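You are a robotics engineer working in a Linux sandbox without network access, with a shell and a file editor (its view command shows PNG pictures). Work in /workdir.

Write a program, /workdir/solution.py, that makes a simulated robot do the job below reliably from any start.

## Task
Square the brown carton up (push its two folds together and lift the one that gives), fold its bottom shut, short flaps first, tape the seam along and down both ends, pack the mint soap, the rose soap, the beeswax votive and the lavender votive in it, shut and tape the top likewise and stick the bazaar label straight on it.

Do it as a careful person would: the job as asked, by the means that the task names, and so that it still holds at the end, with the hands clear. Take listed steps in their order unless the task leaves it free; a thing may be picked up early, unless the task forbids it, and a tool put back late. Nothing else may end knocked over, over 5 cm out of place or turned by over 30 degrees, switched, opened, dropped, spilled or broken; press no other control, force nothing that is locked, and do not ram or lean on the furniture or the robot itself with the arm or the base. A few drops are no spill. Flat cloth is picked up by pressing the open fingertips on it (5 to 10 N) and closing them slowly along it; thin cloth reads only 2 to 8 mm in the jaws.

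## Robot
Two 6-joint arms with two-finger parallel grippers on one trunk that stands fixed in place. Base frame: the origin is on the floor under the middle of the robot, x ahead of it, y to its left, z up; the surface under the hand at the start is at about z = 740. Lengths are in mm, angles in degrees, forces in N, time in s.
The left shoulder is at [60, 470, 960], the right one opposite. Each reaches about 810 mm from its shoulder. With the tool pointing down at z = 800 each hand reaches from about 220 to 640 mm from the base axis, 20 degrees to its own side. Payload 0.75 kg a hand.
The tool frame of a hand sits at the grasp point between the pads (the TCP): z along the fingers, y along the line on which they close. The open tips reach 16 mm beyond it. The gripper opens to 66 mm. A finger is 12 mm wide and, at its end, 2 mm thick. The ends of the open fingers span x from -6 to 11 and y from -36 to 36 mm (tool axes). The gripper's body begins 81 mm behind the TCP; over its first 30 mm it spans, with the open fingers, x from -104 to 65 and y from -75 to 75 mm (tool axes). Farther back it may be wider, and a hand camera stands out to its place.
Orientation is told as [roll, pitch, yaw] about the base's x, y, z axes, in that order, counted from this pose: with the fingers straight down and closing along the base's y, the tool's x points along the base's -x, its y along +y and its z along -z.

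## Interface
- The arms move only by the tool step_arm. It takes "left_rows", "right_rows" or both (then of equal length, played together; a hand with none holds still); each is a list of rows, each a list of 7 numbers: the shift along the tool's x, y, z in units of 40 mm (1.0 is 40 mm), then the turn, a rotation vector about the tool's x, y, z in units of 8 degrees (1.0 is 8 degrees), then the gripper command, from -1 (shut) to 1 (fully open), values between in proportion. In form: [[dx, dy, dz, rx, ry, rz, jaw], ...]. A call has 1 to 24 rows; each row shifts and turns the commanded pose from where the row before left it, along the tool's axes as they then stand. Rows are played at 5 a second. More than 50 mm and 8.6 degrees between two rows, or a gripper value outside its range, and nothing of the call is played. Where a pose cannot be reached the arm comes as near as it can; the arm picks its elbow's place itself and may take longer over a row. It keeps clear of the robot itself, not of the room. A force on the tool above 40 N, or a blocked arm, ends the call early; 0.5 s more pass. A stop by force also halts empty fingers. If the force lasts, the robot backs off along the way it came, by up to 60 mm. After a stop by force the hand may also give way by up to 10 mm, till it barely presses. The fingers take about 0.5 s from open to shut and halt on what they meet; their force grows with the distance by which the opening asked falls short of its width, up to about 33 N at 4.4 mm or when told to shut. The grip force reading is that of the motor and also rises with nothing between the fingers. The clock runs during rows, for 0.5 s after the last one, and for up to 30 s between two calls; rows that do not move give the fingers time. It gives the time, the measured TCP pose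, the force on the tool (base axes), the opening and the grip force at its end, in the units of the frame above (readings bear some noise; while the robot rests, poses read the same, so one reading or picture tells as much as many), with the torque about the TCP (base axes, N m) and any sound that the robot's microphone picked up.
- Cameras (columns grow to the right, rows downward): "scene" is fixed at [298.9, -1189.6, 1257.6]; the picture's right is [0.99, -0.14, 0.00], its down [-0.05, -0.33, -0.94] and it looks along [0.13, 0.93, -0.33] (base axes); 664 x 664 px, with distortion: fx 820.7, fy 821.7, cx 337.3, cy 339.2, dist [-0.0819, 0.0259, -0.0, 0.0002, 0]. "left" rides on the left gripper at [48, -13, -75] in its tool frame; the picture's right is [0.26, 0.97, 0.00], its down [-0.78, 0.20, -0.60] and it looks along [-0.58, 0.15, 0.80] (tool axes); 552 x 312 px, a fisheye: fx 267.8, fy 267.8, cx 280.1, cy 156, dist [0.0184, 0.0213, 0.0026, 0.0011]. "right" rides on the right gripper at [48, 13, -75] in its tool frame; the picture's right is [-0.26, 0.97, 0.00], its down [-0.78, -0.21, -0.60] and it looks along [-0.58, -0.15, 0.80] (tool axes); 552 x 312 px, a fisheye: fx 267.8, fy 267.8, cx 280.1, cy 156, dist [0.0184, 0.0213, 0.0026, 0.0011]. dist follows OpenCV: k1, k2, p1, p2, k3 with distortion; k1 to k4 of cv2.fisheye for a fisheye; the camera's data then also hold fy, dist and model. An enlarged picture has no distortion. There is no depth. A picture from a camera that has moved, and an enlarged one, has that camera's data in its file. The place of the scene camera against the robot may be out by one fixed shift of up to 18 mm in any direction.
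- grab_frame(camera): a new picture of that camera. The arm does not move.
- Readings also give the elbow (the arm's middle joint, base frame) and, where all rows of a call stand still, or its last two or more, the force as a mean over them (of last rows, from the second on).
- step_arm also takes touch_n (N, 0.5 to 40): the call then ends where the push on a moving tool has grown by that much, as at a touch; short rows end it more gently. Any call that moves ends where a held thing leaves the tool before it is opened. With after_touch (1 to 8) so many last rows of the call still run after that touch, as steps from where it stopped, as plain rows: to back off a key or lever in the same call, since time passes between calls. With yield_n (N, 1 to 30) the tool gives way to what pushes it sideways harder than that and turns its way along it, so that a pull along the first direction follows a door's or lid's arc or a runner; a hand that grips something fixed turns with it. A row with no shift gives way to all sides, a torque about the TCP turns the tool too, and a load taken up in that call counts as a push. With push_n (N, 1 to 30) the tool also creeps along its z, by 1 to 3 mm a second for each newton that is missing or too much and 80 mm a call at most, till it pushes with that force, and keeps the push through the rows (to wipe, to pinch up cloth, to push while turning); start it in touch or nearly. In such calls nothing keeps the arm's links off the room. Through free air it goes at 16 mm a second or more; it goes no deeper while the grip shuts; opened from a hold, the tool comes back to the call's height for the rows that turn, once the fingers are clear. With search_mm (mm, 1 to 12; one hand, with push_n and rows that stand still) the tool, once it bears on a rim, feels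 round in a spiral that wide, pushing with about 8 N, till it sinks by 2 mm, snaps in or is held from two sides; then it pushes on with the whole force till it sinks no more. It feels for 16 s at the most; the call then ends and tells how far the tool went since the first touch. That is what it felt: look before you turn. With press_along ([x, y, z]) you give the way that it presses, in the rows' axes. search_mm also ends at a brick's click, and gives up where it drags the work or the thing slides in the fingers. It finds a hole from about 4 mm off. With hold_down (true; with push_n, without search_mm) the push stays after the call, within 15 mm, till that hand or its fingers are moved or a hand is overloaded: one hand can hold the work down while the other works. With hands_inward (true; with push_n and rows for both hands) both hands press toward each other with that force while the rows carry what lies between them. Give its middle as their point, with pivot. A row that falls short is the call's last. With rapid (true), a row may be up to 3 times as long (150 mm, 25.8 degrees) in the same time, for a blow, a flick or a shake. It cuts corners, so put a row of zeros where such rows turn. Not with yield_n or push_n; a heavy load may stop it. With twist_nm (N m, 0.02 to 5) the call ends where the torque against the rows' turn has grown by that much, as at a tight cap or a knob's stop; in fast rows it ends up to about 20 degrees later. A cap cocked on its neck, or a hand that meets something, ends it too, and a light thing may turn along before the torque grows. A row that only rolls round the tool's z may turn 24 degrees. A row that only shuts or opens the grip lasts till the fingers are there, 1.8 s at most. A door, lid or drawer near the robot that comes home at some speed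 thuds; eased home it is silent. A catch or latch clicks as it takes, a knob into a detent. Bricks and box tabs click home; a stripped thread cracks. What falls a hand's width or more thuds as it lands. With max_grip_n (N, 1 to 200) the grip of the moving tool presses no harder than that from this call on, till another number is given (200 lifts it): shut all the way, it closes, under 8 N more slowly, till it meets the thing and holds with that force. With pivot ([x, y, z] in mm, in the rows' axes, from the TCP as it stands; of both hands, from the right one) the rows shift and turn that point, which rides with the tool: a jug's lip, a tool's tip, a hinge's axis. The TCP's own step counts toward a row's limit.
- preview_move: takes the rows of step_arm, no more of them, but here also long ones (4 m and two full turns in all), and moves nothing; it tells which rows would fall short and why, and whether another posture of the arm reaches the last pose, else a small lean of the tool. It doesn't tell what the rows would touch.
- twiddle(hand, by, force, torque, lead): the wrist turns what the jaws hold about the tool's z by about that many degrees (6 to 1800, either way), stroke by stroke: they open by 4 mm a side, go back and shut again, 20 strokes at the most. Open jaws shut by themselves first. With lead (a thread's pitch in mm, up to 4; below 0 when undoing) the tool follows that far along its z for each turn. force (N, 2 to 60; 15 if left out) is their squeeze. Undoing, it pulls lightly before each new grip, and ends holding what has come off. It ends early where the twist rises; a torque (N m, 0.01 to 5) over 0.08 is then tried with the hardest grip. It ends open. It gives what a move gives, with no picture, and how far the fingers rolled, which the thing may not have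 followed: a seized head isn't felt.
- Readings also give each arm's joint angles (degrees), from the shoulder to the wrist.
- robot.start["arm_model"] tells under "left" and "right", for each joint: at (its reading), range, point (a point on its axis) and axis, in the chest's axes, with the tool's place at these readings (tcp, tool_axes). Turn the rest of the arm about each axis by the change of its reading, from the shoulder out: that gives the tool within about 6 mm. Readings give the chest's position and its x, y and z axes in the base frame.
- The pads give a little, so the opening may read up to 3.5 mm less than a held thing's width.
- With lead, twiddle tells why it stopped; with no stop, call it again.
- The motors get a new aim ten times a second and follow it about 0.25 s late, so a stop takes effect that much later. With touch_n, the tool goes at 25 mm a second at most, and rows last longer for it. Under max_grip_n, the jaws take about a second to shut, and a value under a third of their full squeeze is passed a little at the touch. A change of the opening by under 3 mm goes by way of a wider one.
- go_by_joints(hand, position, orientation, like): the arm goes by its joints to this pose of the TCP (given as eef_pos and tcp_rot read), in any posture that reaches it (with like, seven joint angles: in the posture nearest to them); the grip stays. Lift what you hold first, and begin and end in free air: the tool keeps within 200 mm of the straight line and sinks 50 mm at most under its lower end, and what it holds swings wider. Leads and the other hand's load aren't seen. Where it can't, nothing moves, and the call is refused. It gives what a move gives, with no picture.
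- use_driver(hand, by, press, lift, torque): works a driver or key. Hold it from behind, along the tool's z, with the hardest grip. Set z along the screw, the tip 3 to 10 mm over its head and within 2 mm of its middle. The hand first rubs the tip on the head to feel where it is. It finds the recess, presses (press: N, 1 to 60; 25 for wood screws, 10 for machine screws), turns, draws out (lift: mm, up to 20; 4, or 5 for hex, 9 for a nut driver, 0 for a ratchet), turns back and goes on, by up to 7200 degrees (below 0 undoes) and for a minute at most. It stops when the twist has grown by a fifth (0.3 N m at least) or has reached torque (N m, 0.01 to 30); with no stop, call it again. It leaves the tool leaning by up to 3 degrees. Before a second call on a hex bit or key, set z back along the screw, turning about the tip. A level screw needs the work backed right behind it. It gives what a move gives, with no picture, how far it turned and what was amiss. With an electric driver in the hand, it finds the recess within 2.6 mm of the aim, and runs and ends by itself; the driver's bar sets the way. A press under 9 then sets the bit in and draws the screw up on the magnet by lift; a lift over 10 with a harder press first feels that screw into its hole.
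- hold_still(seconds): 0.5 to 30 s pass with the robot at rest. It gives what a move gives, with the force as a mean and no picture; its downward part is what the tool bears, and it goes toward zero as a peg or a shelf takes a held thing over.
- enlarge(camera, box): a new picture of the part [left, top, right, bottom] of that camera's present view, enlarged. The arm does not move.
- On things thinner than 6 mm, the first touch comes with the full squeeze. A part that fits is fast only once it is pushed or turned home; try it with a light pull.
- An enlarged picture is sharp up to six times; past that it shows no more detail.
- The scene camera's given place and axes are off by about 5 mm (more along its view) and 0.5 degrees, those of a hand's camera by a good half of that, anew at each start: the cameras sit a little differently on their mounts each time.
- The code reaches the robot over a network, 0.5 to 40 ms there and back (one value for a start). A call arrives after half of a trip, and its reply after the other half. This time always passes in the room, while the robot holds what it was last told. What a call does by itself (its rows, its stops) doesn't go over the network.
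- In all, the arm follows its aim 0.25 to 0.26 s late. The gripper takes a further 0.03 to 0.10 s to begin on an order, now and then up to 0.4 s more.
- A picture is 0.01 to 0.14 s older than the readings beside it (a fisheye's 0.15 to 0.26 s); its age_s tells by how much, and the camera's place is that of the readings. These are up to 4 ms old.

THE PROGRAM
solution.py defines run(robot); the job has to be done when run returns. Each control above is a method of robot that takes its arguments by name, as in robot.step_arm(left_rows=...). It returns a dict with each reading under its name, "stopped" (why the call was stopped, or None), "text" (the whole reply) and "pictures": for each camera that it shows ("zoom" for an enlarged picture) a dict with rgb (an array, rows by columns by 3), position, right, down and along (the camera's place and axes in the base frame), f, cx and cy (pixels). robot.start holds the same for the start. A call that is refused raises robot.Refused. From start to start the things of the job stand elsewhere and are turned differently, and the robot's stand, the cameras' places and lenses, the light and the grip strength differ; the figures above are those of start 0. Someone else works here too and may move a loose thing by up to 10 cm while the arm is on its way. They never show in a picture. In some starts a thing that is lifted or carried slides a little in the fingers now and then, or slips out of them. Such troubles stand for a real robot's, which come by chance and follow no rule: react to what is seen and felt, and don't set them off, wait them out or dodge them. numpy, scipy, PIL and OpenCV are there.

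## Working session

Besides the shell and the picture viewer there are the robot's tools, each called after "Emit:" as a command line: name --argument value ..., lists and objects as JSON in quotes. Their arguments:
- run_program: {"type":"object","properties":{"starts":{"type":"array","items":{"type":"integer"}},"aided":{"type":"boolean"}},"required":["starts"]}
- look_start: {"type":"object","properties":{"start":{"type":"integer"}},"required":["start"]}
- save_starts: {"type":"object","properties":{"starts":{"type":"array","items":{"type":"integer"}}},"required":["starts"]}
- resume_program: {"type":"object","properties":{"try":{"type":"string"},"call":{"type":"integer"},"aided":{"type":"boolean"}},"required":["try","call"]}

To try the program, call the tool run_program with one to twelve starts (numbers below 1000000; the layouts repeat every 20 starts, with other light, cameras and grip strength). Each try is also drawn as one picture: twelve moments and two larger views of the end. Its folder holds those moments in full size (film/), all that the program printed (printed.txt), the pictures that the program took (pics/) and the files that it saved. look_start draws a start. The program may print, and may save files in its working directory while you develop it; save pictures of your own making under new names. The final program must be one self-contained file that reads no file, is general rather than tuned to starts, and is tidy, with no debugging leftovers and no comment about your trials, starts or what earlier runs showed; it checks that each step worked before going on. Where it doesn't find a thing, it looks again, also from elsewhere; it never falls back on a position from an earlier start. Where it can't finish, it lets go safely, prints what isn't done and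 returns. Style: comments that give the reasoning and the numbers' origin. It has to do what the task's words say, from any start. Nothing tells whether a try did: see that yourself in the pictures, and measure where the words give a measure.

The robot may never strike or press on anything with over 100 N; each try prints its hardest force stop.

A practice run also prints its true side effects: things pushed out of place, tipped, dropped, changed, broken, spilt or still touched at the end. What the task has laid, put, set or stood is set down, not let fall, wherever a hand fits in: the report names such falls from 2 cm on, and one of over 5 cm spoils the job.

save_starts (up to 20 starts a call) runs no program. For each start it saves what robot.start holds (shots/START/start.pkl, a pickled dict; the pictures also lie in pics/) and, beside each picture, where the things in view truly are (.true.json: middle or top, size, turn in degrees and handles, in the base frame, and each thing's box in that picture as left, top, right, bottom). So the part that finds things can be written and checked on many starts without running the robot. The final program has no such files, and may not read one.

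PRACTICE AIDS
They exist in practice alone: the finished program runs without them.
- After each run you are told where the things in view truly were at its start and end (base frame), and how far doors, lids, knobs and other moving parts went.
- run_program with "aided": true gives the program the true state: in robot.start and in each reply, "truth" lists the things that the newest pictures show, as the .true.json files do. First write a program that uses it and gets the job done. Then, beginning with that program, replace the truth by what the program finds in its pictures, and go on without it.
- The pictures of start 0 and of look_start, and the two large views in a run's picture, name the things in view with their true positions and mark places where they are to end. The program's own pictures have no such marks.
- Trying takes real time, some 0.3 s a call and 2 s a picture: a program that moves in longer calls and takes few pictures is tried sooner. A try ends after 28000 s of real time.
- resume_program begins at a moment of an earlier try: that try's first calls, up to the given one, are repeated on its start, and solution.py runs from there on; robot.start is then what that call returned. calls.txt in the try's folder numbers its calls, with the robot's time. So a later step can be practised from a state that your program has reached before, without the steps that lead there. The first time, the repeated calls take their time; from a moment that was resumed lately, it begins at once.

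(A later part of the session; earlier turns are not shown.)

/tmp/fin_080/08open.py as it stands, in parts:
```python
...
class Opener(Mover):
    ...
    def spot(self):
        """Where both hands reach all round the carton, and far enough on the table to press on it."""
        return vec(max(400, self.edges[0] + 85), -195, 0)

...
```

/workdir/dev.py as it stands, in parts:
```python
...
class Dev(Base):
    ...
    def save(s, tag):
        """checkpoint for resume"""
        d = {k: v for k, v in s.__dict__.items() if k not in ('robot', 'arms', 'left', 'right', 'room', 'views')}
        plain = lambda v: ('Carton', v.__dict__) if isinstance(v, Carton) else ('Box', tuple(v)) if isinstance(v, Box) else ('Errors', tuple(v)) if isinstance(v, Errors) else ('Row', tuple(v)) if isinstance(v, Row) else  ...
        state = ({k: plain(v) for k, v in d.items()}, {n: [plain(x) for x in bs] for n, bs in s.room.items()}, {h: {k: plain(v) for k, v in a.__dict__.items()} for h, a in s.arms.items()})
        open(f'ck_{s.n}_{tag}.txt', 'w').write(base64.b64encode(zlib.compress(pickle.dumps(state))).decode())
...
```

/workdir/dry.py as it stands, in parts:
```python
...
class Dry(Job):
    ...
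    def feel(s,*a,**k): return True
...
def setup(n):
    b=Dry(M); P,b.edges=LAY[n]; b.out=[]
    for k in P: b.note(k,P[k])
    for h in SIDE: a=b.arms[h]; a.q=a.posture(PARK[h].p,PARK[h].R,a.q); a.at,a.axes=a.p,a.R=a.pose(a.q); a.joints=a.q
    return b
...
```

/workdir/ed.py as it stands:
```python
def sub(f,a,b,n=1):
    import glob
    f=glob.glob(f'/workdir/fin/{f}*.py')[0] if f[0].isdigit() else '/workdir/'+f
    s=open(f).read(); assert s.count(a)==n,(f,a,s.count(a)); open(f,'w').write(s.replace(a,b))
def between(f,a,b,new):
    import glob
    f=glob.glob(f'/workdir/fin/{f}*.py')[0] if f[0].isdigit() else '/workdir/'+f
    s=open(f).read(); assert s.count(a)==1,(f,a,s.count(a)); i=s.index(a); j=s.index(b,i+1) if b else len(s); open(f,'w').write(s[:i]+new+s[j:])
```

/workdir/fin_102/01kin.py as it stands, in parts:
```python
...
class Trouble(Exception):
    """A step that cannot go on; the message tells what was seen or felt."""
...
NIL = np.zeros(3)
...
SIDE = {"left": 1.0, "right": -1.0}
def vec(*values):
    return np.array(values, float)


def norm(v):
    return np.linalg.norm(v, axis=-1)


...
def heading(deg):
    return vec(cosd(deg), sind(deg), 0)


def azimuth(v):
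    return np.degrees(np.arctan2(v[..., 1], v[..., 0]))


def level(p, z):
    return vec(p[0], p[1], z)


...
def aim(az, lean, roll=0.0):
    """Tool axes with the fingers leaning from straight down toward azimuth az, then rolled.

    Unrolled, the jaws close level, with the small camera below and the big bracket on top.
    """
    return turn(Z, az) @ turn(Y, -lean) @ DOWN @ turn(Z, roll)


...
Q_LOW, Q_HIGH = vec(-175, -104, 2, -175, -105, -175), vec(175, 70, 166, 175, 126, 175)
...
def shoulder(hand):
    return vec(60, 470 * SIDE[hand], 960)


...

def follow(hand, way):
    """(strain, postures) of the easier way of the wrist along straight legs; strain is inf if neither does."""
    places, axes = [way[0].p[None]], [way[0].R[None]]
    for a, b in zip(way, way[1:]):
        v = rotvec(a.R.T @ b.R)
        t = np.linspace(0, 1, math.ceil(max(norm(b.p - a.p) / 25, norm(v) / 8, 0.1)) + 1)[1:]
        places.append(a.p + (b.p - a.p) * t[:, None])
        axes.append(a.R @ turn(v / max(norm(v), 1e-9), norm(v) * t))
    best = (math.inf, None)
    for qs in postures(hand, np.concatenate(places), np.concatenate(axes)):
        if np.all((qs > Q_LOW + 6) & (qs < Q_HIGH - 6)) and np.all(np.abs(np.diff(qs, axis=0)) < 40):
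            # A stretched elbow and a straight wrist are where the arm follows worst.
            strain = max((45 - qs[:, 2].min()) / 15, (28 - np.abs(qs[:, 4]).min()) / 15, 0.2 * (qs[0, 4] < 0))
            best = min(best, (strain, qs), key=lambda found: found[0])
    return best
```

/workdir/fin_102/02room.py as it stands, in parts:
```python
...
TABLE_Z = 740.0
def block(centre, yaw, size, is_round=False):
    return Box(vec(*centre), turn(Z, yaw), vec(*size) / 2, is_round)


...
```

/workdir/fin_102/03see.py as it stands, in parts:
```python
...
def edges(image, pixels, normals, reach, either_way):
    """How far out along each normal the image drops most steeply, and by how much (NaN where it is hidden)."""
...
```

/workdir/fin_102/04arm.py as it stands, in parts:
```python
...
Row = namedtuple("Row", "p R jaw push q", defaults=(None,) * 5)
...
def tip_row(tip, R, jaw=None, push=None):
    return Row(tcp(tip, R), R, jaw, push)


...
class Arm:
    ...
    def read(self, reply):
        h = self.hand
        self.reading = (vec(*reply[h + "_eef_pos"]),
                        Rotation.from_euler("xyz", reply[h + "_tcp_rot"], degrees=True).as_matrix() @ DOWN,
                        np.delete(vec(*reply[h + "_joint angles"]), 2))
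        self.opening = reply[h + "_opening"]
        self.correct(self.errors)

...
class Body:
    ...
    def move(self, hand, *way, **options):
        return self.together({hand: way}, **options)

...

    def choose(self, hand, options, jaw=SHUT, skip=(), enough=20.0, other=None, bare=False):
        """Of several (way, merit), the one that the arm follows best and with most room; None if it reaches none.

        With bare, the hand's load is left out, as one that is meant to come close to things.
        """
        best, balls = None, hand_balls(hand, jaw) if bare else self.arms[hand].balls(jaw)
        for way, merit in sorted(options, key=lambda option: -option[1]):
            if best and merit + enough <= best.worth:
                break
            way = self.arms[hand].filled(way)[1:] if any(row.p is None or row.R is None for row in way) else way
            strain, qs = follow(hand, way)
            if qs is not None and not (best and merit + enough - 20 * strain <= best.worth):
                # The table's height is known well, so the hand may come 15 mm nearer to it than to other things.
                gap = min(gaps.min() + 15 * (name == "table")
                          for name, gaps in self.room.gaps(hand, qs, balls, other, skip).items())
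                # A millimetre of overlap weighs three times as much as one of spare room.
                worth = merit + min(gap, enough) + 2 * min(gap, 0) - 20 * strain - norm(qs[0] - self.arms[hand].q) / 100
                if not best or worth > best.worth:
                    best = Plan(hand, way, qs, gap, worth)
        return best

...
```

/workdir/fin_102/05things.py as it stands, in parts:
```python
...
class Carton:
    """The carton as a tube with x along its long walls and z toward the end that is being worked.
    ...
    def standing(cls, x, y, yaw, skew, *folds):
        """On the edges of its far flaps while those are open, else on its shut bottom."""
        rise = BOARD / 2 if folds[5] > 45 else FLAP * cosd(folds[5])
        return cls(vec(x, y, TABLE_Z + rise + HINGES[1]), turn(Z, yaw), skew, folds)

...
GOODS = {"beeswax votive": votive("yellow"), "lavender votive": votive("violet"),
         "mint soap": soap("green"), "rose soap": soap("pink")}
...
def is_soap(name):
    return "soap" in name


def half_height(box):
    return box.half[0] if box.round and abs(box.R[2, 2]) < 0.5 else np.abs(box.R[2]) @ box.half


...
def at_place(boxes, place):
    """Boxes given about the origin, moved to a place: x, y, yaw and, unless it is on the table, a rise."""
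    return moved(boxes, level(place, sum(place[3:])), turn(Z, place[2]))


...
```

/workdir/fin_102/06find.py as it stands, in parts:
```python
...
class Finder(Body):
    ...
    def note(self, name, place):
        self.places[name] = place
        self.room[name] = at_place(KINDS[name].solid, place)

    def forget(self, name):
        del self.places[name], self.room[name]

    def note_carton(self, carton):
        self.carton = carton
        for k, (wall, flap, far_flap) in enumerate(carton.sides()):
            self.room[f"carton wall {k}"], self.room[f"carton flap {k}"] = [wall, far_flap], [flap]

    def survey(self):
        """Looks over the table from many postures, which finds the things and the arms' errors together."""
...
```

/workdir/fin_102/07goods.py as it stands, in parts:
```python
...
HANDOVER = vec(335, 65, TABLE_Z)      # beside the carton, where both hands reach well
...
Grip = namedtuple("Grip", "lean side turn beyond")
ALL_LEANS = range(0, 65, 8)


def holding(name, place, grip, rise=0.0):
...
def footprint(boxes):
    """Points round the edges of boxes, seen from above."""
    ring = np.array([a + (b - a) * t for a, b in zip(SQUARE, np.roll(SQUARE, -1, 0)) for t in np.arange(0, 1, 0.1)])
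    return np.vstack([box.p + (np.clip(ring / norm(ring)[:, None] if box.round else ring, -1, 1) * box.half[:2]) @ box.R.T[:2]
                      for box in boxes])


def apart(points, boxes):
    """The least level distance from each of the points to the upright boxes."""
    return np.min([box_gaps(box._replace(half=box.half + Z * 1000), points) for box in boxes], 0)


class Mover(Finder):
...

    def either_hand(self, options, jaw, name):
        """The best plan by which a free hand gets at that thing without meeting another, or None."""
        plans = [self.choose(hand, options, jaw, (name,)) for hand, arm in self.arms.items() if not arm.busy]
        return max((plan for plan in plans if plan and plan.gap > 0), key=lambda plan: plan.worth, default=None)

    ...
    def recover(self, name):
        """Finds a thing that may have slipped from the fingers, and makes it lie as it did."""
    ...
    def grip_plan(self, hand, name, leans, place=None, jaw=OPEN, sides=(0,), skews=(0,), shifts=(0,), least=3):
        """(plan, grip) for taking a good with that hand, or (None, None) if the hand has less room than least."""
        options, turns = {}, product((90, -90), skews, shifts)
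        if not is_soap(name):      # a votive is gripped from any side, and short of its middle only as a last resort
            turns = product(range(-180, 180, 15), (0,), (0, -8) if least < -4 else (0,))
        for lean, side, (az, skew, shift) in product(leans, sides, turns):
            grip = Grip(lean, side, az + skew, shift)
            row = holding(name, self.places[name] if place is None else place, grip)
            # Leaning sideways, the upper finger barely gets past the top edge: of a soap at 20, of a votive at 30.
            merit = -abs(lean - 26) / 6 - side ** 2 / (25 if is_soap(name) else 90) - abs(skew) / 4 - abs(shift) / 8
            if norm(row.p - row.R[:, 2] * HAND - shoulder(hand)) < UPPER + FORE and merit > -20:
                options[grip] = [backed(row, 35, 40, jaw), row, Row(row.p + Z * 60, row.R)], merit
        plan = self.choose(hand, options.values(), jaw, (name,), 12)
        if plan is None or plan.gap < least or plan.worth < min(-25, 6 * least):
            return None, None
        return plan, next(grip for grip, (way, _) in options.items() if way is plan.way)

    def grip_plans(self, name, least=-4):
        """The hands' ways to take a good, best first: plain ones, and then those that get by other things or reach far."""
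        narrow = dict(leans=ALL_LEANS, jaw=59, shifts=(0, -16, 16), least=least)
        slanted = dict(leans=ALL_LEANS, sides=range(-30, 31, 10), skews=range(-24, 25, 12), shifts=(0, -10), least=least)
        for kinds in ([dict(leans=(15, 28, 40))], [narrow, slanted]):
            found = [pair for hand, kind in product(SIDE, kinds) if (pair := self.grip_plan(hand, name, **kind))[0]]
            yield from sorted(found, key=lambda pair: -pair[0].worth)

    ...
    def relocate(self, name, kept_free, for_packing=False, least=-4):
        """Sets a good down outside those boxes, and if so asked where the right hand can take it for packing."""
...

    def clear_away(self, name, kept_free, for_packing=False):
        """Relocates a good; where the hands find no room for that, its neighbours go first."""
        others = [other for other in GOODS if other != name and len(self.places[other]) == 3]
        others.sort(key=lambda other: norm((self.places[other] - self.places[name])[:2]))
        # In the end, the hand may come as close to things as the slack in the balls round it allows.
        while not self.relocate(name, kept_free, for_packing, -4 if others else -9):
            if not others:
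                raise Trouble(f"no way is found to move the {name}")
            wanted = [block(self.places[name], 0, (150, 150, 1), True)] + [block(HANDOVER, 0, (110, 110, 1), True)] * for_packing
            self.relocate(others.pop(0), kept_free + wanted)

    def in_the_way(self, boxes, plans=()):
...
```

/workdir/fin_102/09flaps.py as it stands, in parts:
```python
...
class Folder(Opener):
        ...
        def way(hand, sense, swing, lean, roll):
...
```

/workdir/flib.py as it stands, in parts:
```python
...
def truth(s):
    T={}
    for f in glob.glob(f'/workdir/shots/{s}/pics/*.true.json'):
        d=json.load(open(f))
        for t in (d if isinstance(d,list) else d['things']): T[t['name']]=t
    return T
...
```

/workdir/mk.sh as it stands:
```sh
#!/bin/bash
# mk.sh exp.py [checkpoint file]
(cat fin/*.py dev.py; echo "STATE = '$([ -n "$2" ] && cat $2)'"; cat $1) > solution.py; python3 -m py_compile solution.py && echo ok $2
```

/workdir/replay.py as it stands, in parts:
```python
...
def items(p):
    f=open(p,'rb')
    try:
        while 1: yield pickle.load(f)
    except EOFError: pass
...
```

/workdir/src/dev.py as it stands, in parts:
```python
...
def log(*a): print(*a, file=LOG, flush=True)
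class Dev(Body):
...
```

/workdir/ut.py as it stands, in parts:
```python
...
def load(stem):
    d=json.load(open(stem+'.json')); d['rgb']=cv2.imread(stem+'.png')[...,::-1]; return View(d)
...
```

Emit:
resume_program --try "102_start133" --call 55 --aided true

```text
start 133: the program crashed; ended at 124 s after 2 calls; force stops 0; side effects: none; picture: runs/103_start133/film.png
truly, at the start (base frame, mm): brown carton middle [460.0, -50.0, 742.0], turned -90.0 degrees; mint soap middle [413.0, 246.0, 753.0], turned -174.0 degrees; brown carton inside top [415.0, -50.0, 818.0], turned -90.0 degrees; rose soap middle [516.0, 263.0, 753.0], turned -86.0 degrees; beeswax votive middle [401.0, 97.0, 758.0], turned 82.0 degrees; lavender votive middle [643.0, 102.0, 758.0], turned 173.0 degrees; bazaar label middle [625.0, 220.0, 815.0], turned -90.0 degrees; brown carton back bottom flap middle [371.0, -200.0, 751.0], turned to 0.0 degrees (shut 90.0, open 0.0); brown carton front bottom flap middle [371.0, -50.0, 742.0], turned to 0.0 degrees (shut 90.0, open 0.0); brown carton left bottom flap middle [375.0, -15.0, 748.0], turned to 0.0 degrees (shut 90.0, open 0.0); brown carton right bottom flap middle [375.0, -235.0, 744.0], turned to -0.0 degrees (shut 90.0, open 0.0); brown carton back wall middle [460.0, -200.0, 751.0], turned to 178.0 degrees (shut 90.0, open 0.0); brown carton left wall middle [460.0, -15.0, 748.0], turned to 2.0 degrees (shut 90.0, open 0.0); brown carton right wall middle [460.0, -235.0, 744.0], turned to 2.0 degrees (shut 90.0, open 0.0); label feeder middle [651.0, 220.0, 777.0], turned -90.0 degrees; brown carton back top flap middle [549.0, -200.0, 751.0], turned to 0.0 degrees (shut 90.0, open 0.0)
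truly, at the end (base frame, mm): mint soap middle [413.0, 246.0, 753.0], turned -174.0 degrees; brown carton inside top [415.0, -50.0, 818.0], turned -90.0 degrees; rose soap middle [516.0, 263.0, 753.0], turned -86.0 degrees; beeswax votive middle [401.0, 97.0, 758.0], turned 82.0 degrees; lavender votive middle [701.0, 32.0, 758.0], turned 177.0 degrees; bazaar label middle [625.0, 220.0, 815.0], turned -90.0 degrees; label feeder middle [651.0, 220.0, 777.0], turned -90.0 degrees; brown carton left top flap middle [545.0, -15.0, 748.0], turned to 0.0 degrees (shut 90.0, open 0.0); brown carton front top flap middle [549.0, -50.0, 742.0], turned to 0.0 degrees (shut 90.0, open 0.0); brown carton left wall middle [460.0, -15.0, 748.0], turned to 2.0 degrees (shut 90.0, open 0.0); leaflet middle [859.0, 90.0, 873.0], turned -90.0 degrees; brown carton left bottom flap middle [375.0, -15.0, 748.0], turned to 0.0 degrees (shut 90.0, open 0.0); brown carton front bottom flap middle [371.0, -50.0, 742.0], turned to 0.0 degrees (shut 90.0, open 0.0); brown carton back top flap middle [549.0, -200.0, 751.0], turned to 0.0 degrees (shut 90.0, open 0.0); brown carton right top flap middle [545.0, -235.0, 744.0], turned to -0.0 degrees (shut 90.0, open 0.0); brown carton back wall middle [460.0, -200.0, 751.0], turned to 178.0 degrees (shut 90.0, open 0.0)
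truly, parts that move: brown carton back bottom flap turns from 90 (shut) to 0 (open) degrees: 0 at the start, 0 to 0 on the way, 0 at the end; brown carton front bottom flap turns from 90 (shut) to 0 (open) degrees: 0 at the start, 0 to 0 on the way, 0 at the end; brown carton left bottom flap turns from 90 (shut) to 0 (open) degrees: 0 at the start, 0 to 0 on the way, 0 at the end; brown carton right bottom flap turns from 90 (shut) to 0 (open) degrees: -0 at the start, -0 to -0 on the way, -0 at the end; brown carton back wall turns from 90 (shut) to 0 (open) degrees: 178 at the start, 178 to 178 on the way, 178 at the end; brown carton left wall turns from 90 (shut) to 0 (open) degrees: 2 at the start, 2 to 2 on the way, 2 at the end; brown carton right wall turns from 90 (shut) to 0 (open) degrees: 2 at the start, 2 to 2 on the way, 2 at the end; brown carton back top flap turns from 90 (shut) to 0 (open) degrees: 0 at the start, 0 to 0 on the way, 0 at the end
Traceback (most recent call last):
  File "solution.py", line 7, in run
    show('at_row')
    ~~~~^^^^^^^^^^
  File "solution.py", line 6, in show
    print(tag,[(t['centre'],t.get('tilt')) for t in s['truth'] if t['name']=='lavender votive'],r['left_eef_pos'],r['left_tcp_rot'],r['left_opening'],r['left_wrist_force'])
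                                                                                                ~^^^^^^^^^^^^^^^^
KeyError: 'left_eef_pos'
```

```bash
cd /workdir; cat fin_102/*.py > solution.py; d=$(ls -d runs/103*); ls $d; python3 - <<'E'
import cv2,numpy as np,glob
d=glob.glob('/workdir/runs/103*')[0]
ims=[cv2.resize(cv2.imread(f'{d}/{n}.png'),None,fx=1.3,fy=1.3) for n in ('at_row','j58','j52','j44')]
cv2.imwrite('/tmp/m133.png',np.vstack([np.hstack(ims[:2]),np.hstack(ims[2:])]))
E
```

```text
at_row.png
calls.txt
film
film.png
pics
printed.txt
solution.py[ WARN:0@0.014] global loadsave.cpp:275 findDecoder imread_('/workdir/runs/103_start133/j58.png'): can't open/read file: check file path/integrity
Traceback (most recent call last):
  File "<stdin>", line 3, in <module>
cv2.error: OpenCV(4.12.0) /io/opencv/modules/imgproc/src/resize.cpp:4208: error: (-215:Assertion failed) !ssize.empty() in function 'resize'
```

View /tmp/m133.png

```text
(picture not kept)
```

View /workdir/runs/103_start133/at_row.png

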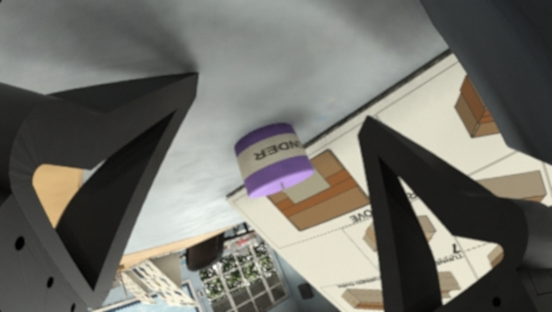

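```bash
cd /workdir; tail -12 runs/103_start133/calls.txt; ls runs/103_start133/film; cat runs/103_start133/pics/*left.json | tail -c 400; echo
python3 - <<'E'
import pickle
st=pickle.load(open('/workdir/shots/0/start.pkl','rb')); print(st['arm_model']['left'])
E
```

```text
46 114.5 s step_arm
47 117.8 s step_arm
48 118.5 s step_arm
49 119.3 s step_arm
50 120.0 s step_arm
51 120.0 s grab_frame
52 121.1 s step_arm
53 121.8 s step_arm
54 122.5 s step_arm
55 123.7 s step_arm
56 123.7 s grab_frame
57 123.7 s grab_frame
00_0s.png
01_11s.png
02_18s.png
03_37s.png
04_44s.png
05_60s.png
06_67s.png
07_82s.png
08_89s.png
09_114s.png
10_121s.png
11_124s.png
{"position": [573.1, 147.3, 799.8], "right": [0.683, 0.5981, 0.4193], "down": [-0.1016, -0.4906, 0.8654], "along": [0.7233, -0.6337, -0.2742], "f": 267.8, "cx": 280.1, "cy": 156.0, "fy": 267.8, "dist": [0.0184, 0.0213, 0.0026, 0.0011], "model": "fisheye", "age_s": 0.211}
{'at': [50.55, 8.85, 0.0, 84.82, 0.11, 87.25, 50.38], 'range': [[-175.0, 175.0], [-104.0, 70.0], [0.0, 0.0], [2.0, 178.0], [-175.0, 175.0], [-105.0, 126.0], [-175.0, 175.0]], 'point': [[60.0, 470.0, -48.0], [60.0, 470.0, 0.0], [60.0, 470.0, 0.0], [126.7, 388.9, 287.3], [253.5, 234.8, 274.5], [316.9, 157.7, 268.1], [315.7, 158.9, 163.4]], 'axis': [[0.0, 0.0, -1.0], [0.7722, 0.6354, 0.0], [0.0, 0.0, 0.0], [0.7722, 0.6354, 0.0], [-0.6341, 0.7706, 0.0639], [0.7721, 0.6355, -0.002], [0.0116, -0.0111, 0.9999]], 'slides': [False, False, False, False, False, False, False], 'tcp': [314.7, 159.9, 68.4], 'tool_axes': [[-0.9999, 0.0021, 0.0109], [0.0022, 0.9999, 0.011], [-0.0108, 0.0111, -0.9999]]}
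```

```bash
cd /workdir; cat > /tmp/f3.py <<'E'
import sys; sys.path.insert(0,'/workdir')
from dry import *
rng=np.random.default_rng(0); D=[]; cases=[]
for n in range(20):
    b=setup(n); row=[]
    for name in GOODS:
        p=b.places[name]; d=lambda p:min(norm((p-shoulder(h))[:2]) for h in SIDE); row.append(round(d(p)))
        others=[x for k in b.places if k!=name for x in b.room[k]]; got=0
        for _ in range(400):
            q=p+heading(rng.uniform(0,360))*rng.uniform(40,100); f=footprint(at_place(GOODS[name].solid,q))
            if apart(f,others).min()>8 and f[:,0].min()>b.edges[0] and f[:,1].max()<b.edges[1] and f[:,0].max()<750:
                D.append(d(q)); cases.append((n,name,q,d(q))); got+=1
                if got==40: break
    print(n,row,end='; ')
D=np.array(D); print(); print([(a,round((D>a).mean()*100,1)) for a in (680,700,712,725,740,764,780)])
pickle.dump(cases,open('/tmp/cases.pkl','wb'))
E
python3 /tmp/f3.py
```

```text
0 [423, 646, 482, 536]; 1 [606, 528, 508, 641]; 2 [573, 673, 501, 423]; 3 [454, 629, 653, 518]; 4 [421, 672, 576, 546]; 5 [564, 672, 483, 480]; 6 [432, 542, 596, 571]; 7 [408, 573, 472, 600]; 8 [488, 577, 425, 530]; 9 [451, 511, 537, 575]; 10 [672, 579, 494, 476]; 11 [517, 627, 517, 465]; 12 [429, 699, 606, 493]; 13 [505, 689, 418, 501]; 14 [456, 482, 582, 583]; 15 [466, 611, 468, 540]; 16 [409, 573, 453, 466]; 17 [429, 492, 678, 436]; 18 [669, 674, 540, 535]; 19 [488, 577, 478, 523]; 
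[(680, np.float64(7.2)), (700, np.float64(5.7)), (712, np.float64(4.6)), (725, np.float64(3.2)), (740, np.float64(2.0)), (764, np.float64(0.7)), (780, np.float64(0.1))]
```

```bash
cd /workdir; sed -n 125,140p fin/08open.py; grep -n "def drag_gun" -A22 fin/10tape.py; grep -n "def half_height" -A3 fin/*.py; grep -n "^GOODS" -B14 -A6 fin/05things.py
cat > /tmp/e1.py <<'E'
from ed import *
sub('01','''def follow(hand, way):
    """(strain, postures) of the easier way of the wrist along straight legs; strain is inf if neither does."""
''','''def follow(hand, way, spare=6.0):
    """(strain, postures) of the easier way of the wrist along straight legs, with spare degrees left to each joint.

    The strain is inf if neither way does.
    """
''')
sub('01','(qs > Q_LOW + 6) & (qs < Q_HIGH - 6)','(qs > Q_LOW + spare) & (qs < Q_HIGH - spare)')
sub('04','other=None, bare=False):','other=None, bare=False, spare=6.0):')
sub('04','strain, qs = follow(hand, way)','strain, qs = follow(hand, way, spare)')
sub('07','''ALL_LEANS = range(0, 65, 8)
''','''ALL_LEANS = range(0, 65, 8)
STRETCHED = 2.0      # a joint comes this near to its stop only as a last resort, which adds 20 mm to the reach
''')
sub('07','''    def either_hand(self, options, jaw, name):''','''    def either_hand(self, options, jaw, name, **limits):''')
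sub('07','''self.choose(hand, options, jaw, (name,)) for hand''','''self.choose(hand, options, jaw, (name,), **limits) for hand''')
sub('07','''        plan = self.choose(hand, options.values(), jaw, (name,), 12)
''','''        plan = self.choose(hand, options.values(), jaw, (name,), 12, spare=STRETCHED if least < -4 else 6)
''')
sub('07','''    def clear_away(self, name, kept_free, for_packing=False):
        """Relocates a good; where the hands find no room for that, its neighbours go first."""
''','''    def draw_nearer(self, name):
        """Fingertips pressed on a good that no grip gets at draw it along, as they hold better than the table does."""
        place, box, options = self.places[name], self.room[name][0], []
        things = [each for other, boxes in self.room.items() for each in boxes if other not in ("table", "leaflet", name)]
        outline = footprint(self.room[name])
        for hand, aside in product(SIDE, (0, -25, 25, -50, 50)):
            az = azimuth(place - shoulder(hand))
            stroke = heading(az + aside) * -55
            rooms = [apart(outline + stroke * share, things).min() for share in (0, 0.5, 1)]
            if min(rooms) >= min(rooms[0], 3):
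                # The nearer to its rim a good is pressed, the sooner it tips.
                for short, lean, yaw, roll in product((0, 5, 10, 15), range(10, 56, 5), (0, -15, 15), (0, 180)):
                    top = box.p + Z * half_height(box) - heading(az) * short
                    tips = top + Z * 40, top, top + stroke, top + stroke + Z * 40
                    options.append(([tip_row(tip, aim(az + yaw, lean, roll), 14, NIL) for tip in tips],
                                    min(rooms[-1], 40) / 4 - abs(aside) / 10 - 2 * short))
        plan = self.either_hand(options, 14, name, spare=STRETCHED)
        _, start, end, away = self.begin(plan, f"move the {name}")
        self.move(plan.hand, Row(start.p + Z * 8))
        if self.feel(plan.hand, -Z, 16):
            lower = Z * (self.arms[plan.hand].at - start.p)
            self.move(plan.hand, Row(start.p + lower, push=-3 * Z), Row(end.p + lower), Row(push=NIL), speed=30)
        self.move(plan.hand, Row(self.arms[plan.hand].p + Z * 40), away)
        self.recover(name)

    def clear_away(self, name, kept_free, for_packing=False):
        """Relocates a good; where the hands find no room for that, its neighbours go first."""
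''')
sub('07','''        # In the end, the hand may come as close to things as the slack in the balls round it allows.
        while not self.relocate(name, kept_free, for_packing, -4 if others else -9):
            if not others:
                raise Trouble(f"no way is found to move the {name}")
            wanted = [block(self.places[name], 0, (150, 150, 1), True)] + [block(HANDOVER, 0, (110, 110, 1), True)] * for_packing
            self.relocate(others.pop(0), kept_free + wanted)
''','''        for other in others:
            if self.relocate(name, kept_free, for_packing):
                return
            wanted = [block(self.places[name], 0, (150, 150, 1), True)] + [block(HANDOVER, 0, (110, 110, 1), True)] * for_packing
            self.relocate(other, kept_free + wanted)
        for strokes in range(4):
            if strokes:
                self.draw_nearer(name)
            # In the end, the hand may come as close to things as the slack in the balls round it allows.
            if self.relocate(name, kept_free, for_packing, -9):
                return
        raise Trouble(f"no way is found to move the {name}")
''')
E
PYTHONPATH=. python3 /tmp/e1.py
cat > /tmp/f4.py <<'E'
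import sys; sys.path.insert(0,'/workdir')
from dry import *
cases=[c for c in pickle.load(open('/tmp/cases.pkl','rb')) if c[3]>690]; cases.sort(key=lambda c:c[3])
class Got(Exception): pass
def begin(plan,what): raise Got(plan)
for n,name,q,d in cases[int(sys.argv[1])::16]:
    b=setup(n); t=time.time()
    for k in ['flat carton',*GOODS]: b.forget(k)
    b.note_carton(Carton.standing(*b.spot[:2],133,0,0,-25,0,-25,90,90,90,90)); b.note(name,q); b.begin=begin
    out=[[(p.hand[0],round(p.gap),round(p.worth),tuple(g)) for p,g in b.grip_plans(name,least)][:1] for least in (-4,-9)]
    t1=time.time()
    try: b.draw_nearer(name)
    except Got as e:
        p=e.args[0]; out.append(p and (p.hand[0],round(p.gap),round(p.worth),'short',round(norm((p.way[1].p+p.way[1].R[:,2]*16-q)[:2])),p.qs[2].round()[[1,3,4]]))
    print(n,name[:4],q.round(),round(d),*out,f'{t1-t:.0f}+{time.time()-t1:.0f}s',flush=True)
E
(timeout 100 python3 /tmp/f4.py 0 > /tmp/o0 2>&1 & timeout 100 python3 /tmp/f4.py 8 > /tmp/o1 2>&1; wait); cat /tmp/o0 /tmp/o1
```

```text
        _, start, end = self.begin(plan, "drag the carton")
        self.move("right", Row(start.p + Z * 8))
        self.feel("right", -Z, 24, step=2, lag=2)
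        z = self.right.at[2]
        self.move("right", Row(level(start.p, z), push=-Z * 7), STAY, Row(level(end.p, z)), STAY,
                  Row(push=NIL), Row(end.p + Z * 50), speed=60)
        self.note("flat carton", places[-1])
        self.find("flat carton", [self.look_at("right", level(self.places["flat carton"], TABLE_Z), 380)])

    def hemmed_in(self):
        """The goods that no hand could take well once the carton stands on its spot."""
        flat = self.room.pop("flat carton")
        self.room["carton"] = Carton.standing(*self.spot[:2], SEAM, 90, 0, -30, 0, -30, 90, 90, 90, 90).boxes()
        best = {name: next(self.grip_plans(name), [None])[0] for name in GOODS}
        self.room["flat carton"] = flat
        del self.room["carton"]
78:    def drag_gun(self, goal):
79-        """Drags the gun toward a place by its handle's end, which a hand gets at from more sides than the working grip."""
80-        place, options = self.places["tape gun"], []
81-        off = level(goal - place, wrap(goal[2] - place[2]))
82-        for share, lean, side, roll in product((1, 0.6, 0.3), range(-45, 61, 15), range(-30, 31, 10), (0, 180)):
83-            a, b = (Row(level(at, GUN_Z) + turn(Z, at[2]) @ TAIL, turn(Z, at[2]) @ turn(X, slant) @ aim(0, lean, roll))
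84-                    for at, slant in ((place, side), (place + off * share, side * (1 - share))))
85-            options.append(([backed(a, 35, 40, 58), a, b, backed(b, 35, 40)], 40 * share - abs(side) / 3))
86-        plan = self.either_hand(options, 58, "tape gun")
87-        _, grip, end, away = self.begin(plan, "get at the tape gun")
88-        self.move(plan.hand, grip, Row(jaw=SHUT), *[STAY] * 4, end, Row(jaw=58), STAY, STAY, away)
89-        self.recover("tape gun")
90-
91-    def take_gun(self):
92-        home = self.places["tape gun"] if self.gun_place is None else self.gun_place
93-        for _ in range(6):
94-            self.find("tape gun")
95-            place = self.places["tape gun"]
96-            plan = self.choose("right", [(gun_way(place), 0)], 50, ("tape gun",))
97-            if plan is None or plan.gap < -10:
98-                self.drag_gun(home)
99-                continue
100-            self.begin(plan, "grip the tape gun")
fin/05things.py:127:def half_height(box):
fin/05things.py-128-    return box.half[0] if box.round and abs(box.R[2, 2]) < 0.5 else np.abs(box.R[2]) @ box.half
fin/05things.py-129-
fin/05things.py-130-
104-    handle, roll = block((-90.7, -17.3, 769), 0, (125.5, 22, 34)), block((36, 9, 768), 0, (107, 107, 50), True)
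105-    nose, hub = block((105, -35, 769), 0, (97, 55, 58)), block((36, 9, 793), 0, (72, 72, 1), True)
106-    return Kind([("red", [handle], [roll, block((-15, -17, 760), 0, (30, 40, 50))]), ("tape", [roll], [handle, nose])],
107-                [block((36, 9, 769), 0, (110, 110, 58), True), handle, nose], 360, (110, -97), [("red", [hub], [])])
108-
109-
110-def feeder():
111-    """x runs along the label, which stands out over the feeder's near edge."""
112-    label, case = block((0, 0, 815), 0, (114, 76, 0.6)), block((26, 0, 777), 0, (118, 120, 74))
113-    text, header = block((-12, 0, 815), 0, (90, 76, 0.6)), block((45, 0, 815), 0, (24, 76, 0.6))
114-    return Kind([("white", [text], []), ("black", [case], [label])], [label, case], 360, (), [("blue", [header], [])])
115-
116-
117-FLAT = Carton.lying(-185, 0, 0, 2.0).boxes()      # the folded board keeps its walls 2 degrees apart
118:GOODS = {"beeswax votive": votive("yellow"), "lavender votive": votive("violet"),
119-         "mint soap": soap("green"), "rose soap": soap("pink")}
120-KINDS = {"flat carton": Kind([("card", FLAT, [])], FLAT, 180), "tape gun": tape_gun(), "label": feeder(), **GOODS}
121-
122-
123-def is_soap(name):
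124-    return "soap" in name
0 lave [576.  11. 111.] 691 [('l', 16, 9, (40, 0, -165, 0))] [('l', 16, 9, (40, 0, -165, 0))] ('l', 35, 19, 'short', 0, array([ 60., -17.,  37.])) 1+0s
7 rose [687. 169. 108.] 696 [] [('l', -2, -25, (32, -10, -114, 0))] ('l', 10, 8, 'short', 0, array([63., 17., 38.])) 0+0s
0 lave [589.   4. 111.] 705 [('l', 18, -2, (40, 20, -165, 0))] [('l', 21, 9, (40, 0, -150, 0))] ('l', 26, 17, 'short', 0, array([63.,  0., 38.])) 1+1s
18 bees [ 611.   23. -124.] 709 [] [('l', -6, -29, (32, 30, 60, 0))] ('r', 13, 2, 'short', 0, array([ 67., -36.,  25.])) 1+1s
0 lave [653.  72. 111.] 714 [] [('l', 0, -11, (48, 20, -135, -8))] ('l', 13, 8, 'short', 0, array([ 64., -21.,  35.])) 1+1s
10 bees [614.  13. 175.] 718 [] [('r', -1, -24, (48, -10, -120, -8))] ('r', 21, 2, 'short', 5, array([ 67., -27.,  31.])) 1+1s
2 lave [671.  83.  20.] 723 [] [('l', -1, -28, (48, 30, -60, 0))] ('l', 9, 1, 'short', 0, array([ 64., -28.,  29.])) 1+1s
0 lave [643.  31. 111.] 730 [] [('l', 17, -7, (48, 20, -150, -8))] ('l', 17, 9, 'short', 0, array([ 67., -27.,  31.])) 1+1s
4 lave [637. -11. 166.] 737 [] [] ('r', 11, -8, 'short', 5, array([ 67., -26.,  32.])) 1+1s
2 lave [664.  35.  20.] 745 [] [] ('l', 6, -9, 'short', 0, array([ 68., -51.,  21.])) 1+1s
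2 lave [682.  50.  20.] 751 [] [] ('l', 7, -24, 'short', 10, array([ 68., -35.,  26.])) 0+1s
13 lave [689.  39. 173.] 763 [] [] ('l', 10, -46, 'short', 15, array([68., -0., 20.])) 0+1s
12 lave [679.   7. 103.] 773 [] [] None 0+1s
12 lave [591. -23. 103.] 694 [('r', 13, 9, (40, 0, -45, 0))] [('r', 13, 9, (40, 0, -45, 0))] ('r', 24, 20, 'short', 0, array([61., 17., 38.])) 1+0s
0 lave [608.  34. 111.] 700 [('l', 5, 0, (40, 0, -150, 0))] [('l', 5, 0, (40, 0, -150, 0))] ('l', 27, 17, 'short', 0, array([ 63., -16.,  40.])) 1+1s
18 lave [621. -40.  57.] 707 [('r', 6, -12, (40, -20, 0, 0))] [('r', 13, 8, (40, 0, -15, 0))] ('r', 30, 17, 'short', 0, array([64.,  0., 38.])) 1+1s
10 bees [611. -21. 175.] 711 [] [('r', 14, 7, (40, 0, -135, -8))] ('r', 21, 17, 'short', 0, array([63., 21., 34.])) 1+1s
5 lave [609.  -9.  31.] 716 [] [('r', 13, 6, (40, -10, 15, -8))] ('r', 20, 16, 'short', 0, array([65., 20., 36.])) 1+1s
18 lave [650. -57.  57.] 721 [] [('r', 11, 2, (40, -10, -15, -8))] ('r', 22, 13, 'short', 0, array([ 67., -20.,  37.])) 0+1s
2 lave [695. 114.  20.] 728 [] [] None 1+1s
18 lave [629.   8.  57.] 733 [] [('l', -9, -54, (48, 30, -105, -8))] ('l', 9, -2, 'short', 0, array([ 68., -26.,  32.])) 1+1s
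12 lave [657.  31. 103.] 741 [] [] ('l', 15, -14, 'short', 10, array([ 67., -26.,  31.])) 1+1s
2 lave [644.   2.  20.] 748 [] [] ('l', 26, -4, 'short', 5, array([ 67., -52.,  20.])) 1+1s
13 lave [717. 101. 173.] 754 [] [] ('l', 2, -39, 'short', 15, array([ 67., -36.,  25.])) 0+1s
13 lave [684.  22. 173.] 768 [] [] ('l', 12, -53, 'short', 15, array([68.,  0., 12.])) 0+1s
```

```bash
cd /workdir; cat > /tmp/e1.py <<'E'
from ed import *
sub('07','''STRETCHED = 2.0      # a joint comes this near to its stop only as a last resort, which adds 20 mm to the reach
''','')
sub('07',', 12, spare=STRETCHED if least < -4 else 6)',', 12)')
sub('07','''spare=STRETCHED)''','''spare=2)      # the shoulder's last degrees add 20 mm to the reach''')
E
PYTHONPATH=. python3 /tmp/e1.py
cat > x5.py <<'E'
def shove(b):
    d=lambda n,h:norm((b.places[n]-shoulder(h))[:2])
    name=max(GOODS,key=lambda n:min(d(n,h) for h in SIDE)); hand=min(SIDE,key=lambda h:d(name,h))
    az=azimuth(b.places[name]-shoulder(hand)); u=heading(az); p=level(b.places[name],TABLE_Z+17); options=[]
    for far,lean,roll in product(range(0,60,3),(40,45,50,55),(0,180)):
        back=p-u*(50 if is_soap(name) else 34)
        options.append(([tip_row(t,aim(az,lean,roll),26) for t in (back+Z*50,back,p+u*far,p+u*(far-20),p+u*(far-20)+Z*50)],far*3))
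    plan=b.choose(hand,options,26,(name,),spare=2); way=b.begin(plan,'shove'); b.move(hand,*way[1:],speed=40)
    return name,plan
@guarded
def run(b):
    b.survey(); name,_=shove(b); b.recover(name)
    def where(tag):
        t=b.truth[name]; log(f'[{b.n}]',tag,name,t['centre'],t['yaw'],t.get('tilt'),'dist',round(min(norm((vec(*t['centre'])-shoulder(h))[:2]) for h in SIDE)),'seen',b.places.get(name))
    where('shoved'); b.save('shoved')
    f=Dev.draw_nearer; sf=Dev.see_fallen; fe=Dev.feel
    def g(s,n): f(s,n); where('drawn')
    def g2(s,n): r=sf(s,n); where('looked'); return r
    def g3(s,h,*a,**k): r=fe(s,h,*a,**k); log('   feel',r,s.arms[h].tip,s.arms[h].joints); return r
    Dev.draw_nearer=g; Dev.see_fallen=g2; Dev.feel=g3
    for _ in range(3):
        b.draw_nearer(name)
        if b.relocate(name,[block(b.places[name],0,(1,1,1))],False,-9): break
    where('end')
E
cat > /tmp/f5.py <<'E'
import sys; sys.path.insert(0,'/workdir')
from dry import *
exec(open('/workdir/x5.py').read().split('@guarded')[0])
for n in (0,1,2,3,4,5,10,12,13,17,18):
    b=setup(n)
    try: name,p=shove(b); print(n,name,p.hand,round(p.gap),round(norm((p.way[2].p+p.way[2].R[:,2]*16-shoulder(p.hand))[:2])))
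    except Trouble as e: print(n,e)
E
python3 /tmp/f5.py; ./mk.sh x5.py
```

```text
0 lavender votive left -10 703
1 rose soap right 26 698
2 lavender votive left -13 730
3 mint soap right 10 710
4 lavender votive right 14 729
5 lavender votive right 9 729
10 beeswax votive left -11 729
12 lavender votive left -6 732
13 lavender votive left -16 731
17 mint soap left 2 732
18 lavender votive right 18 731
ok
```

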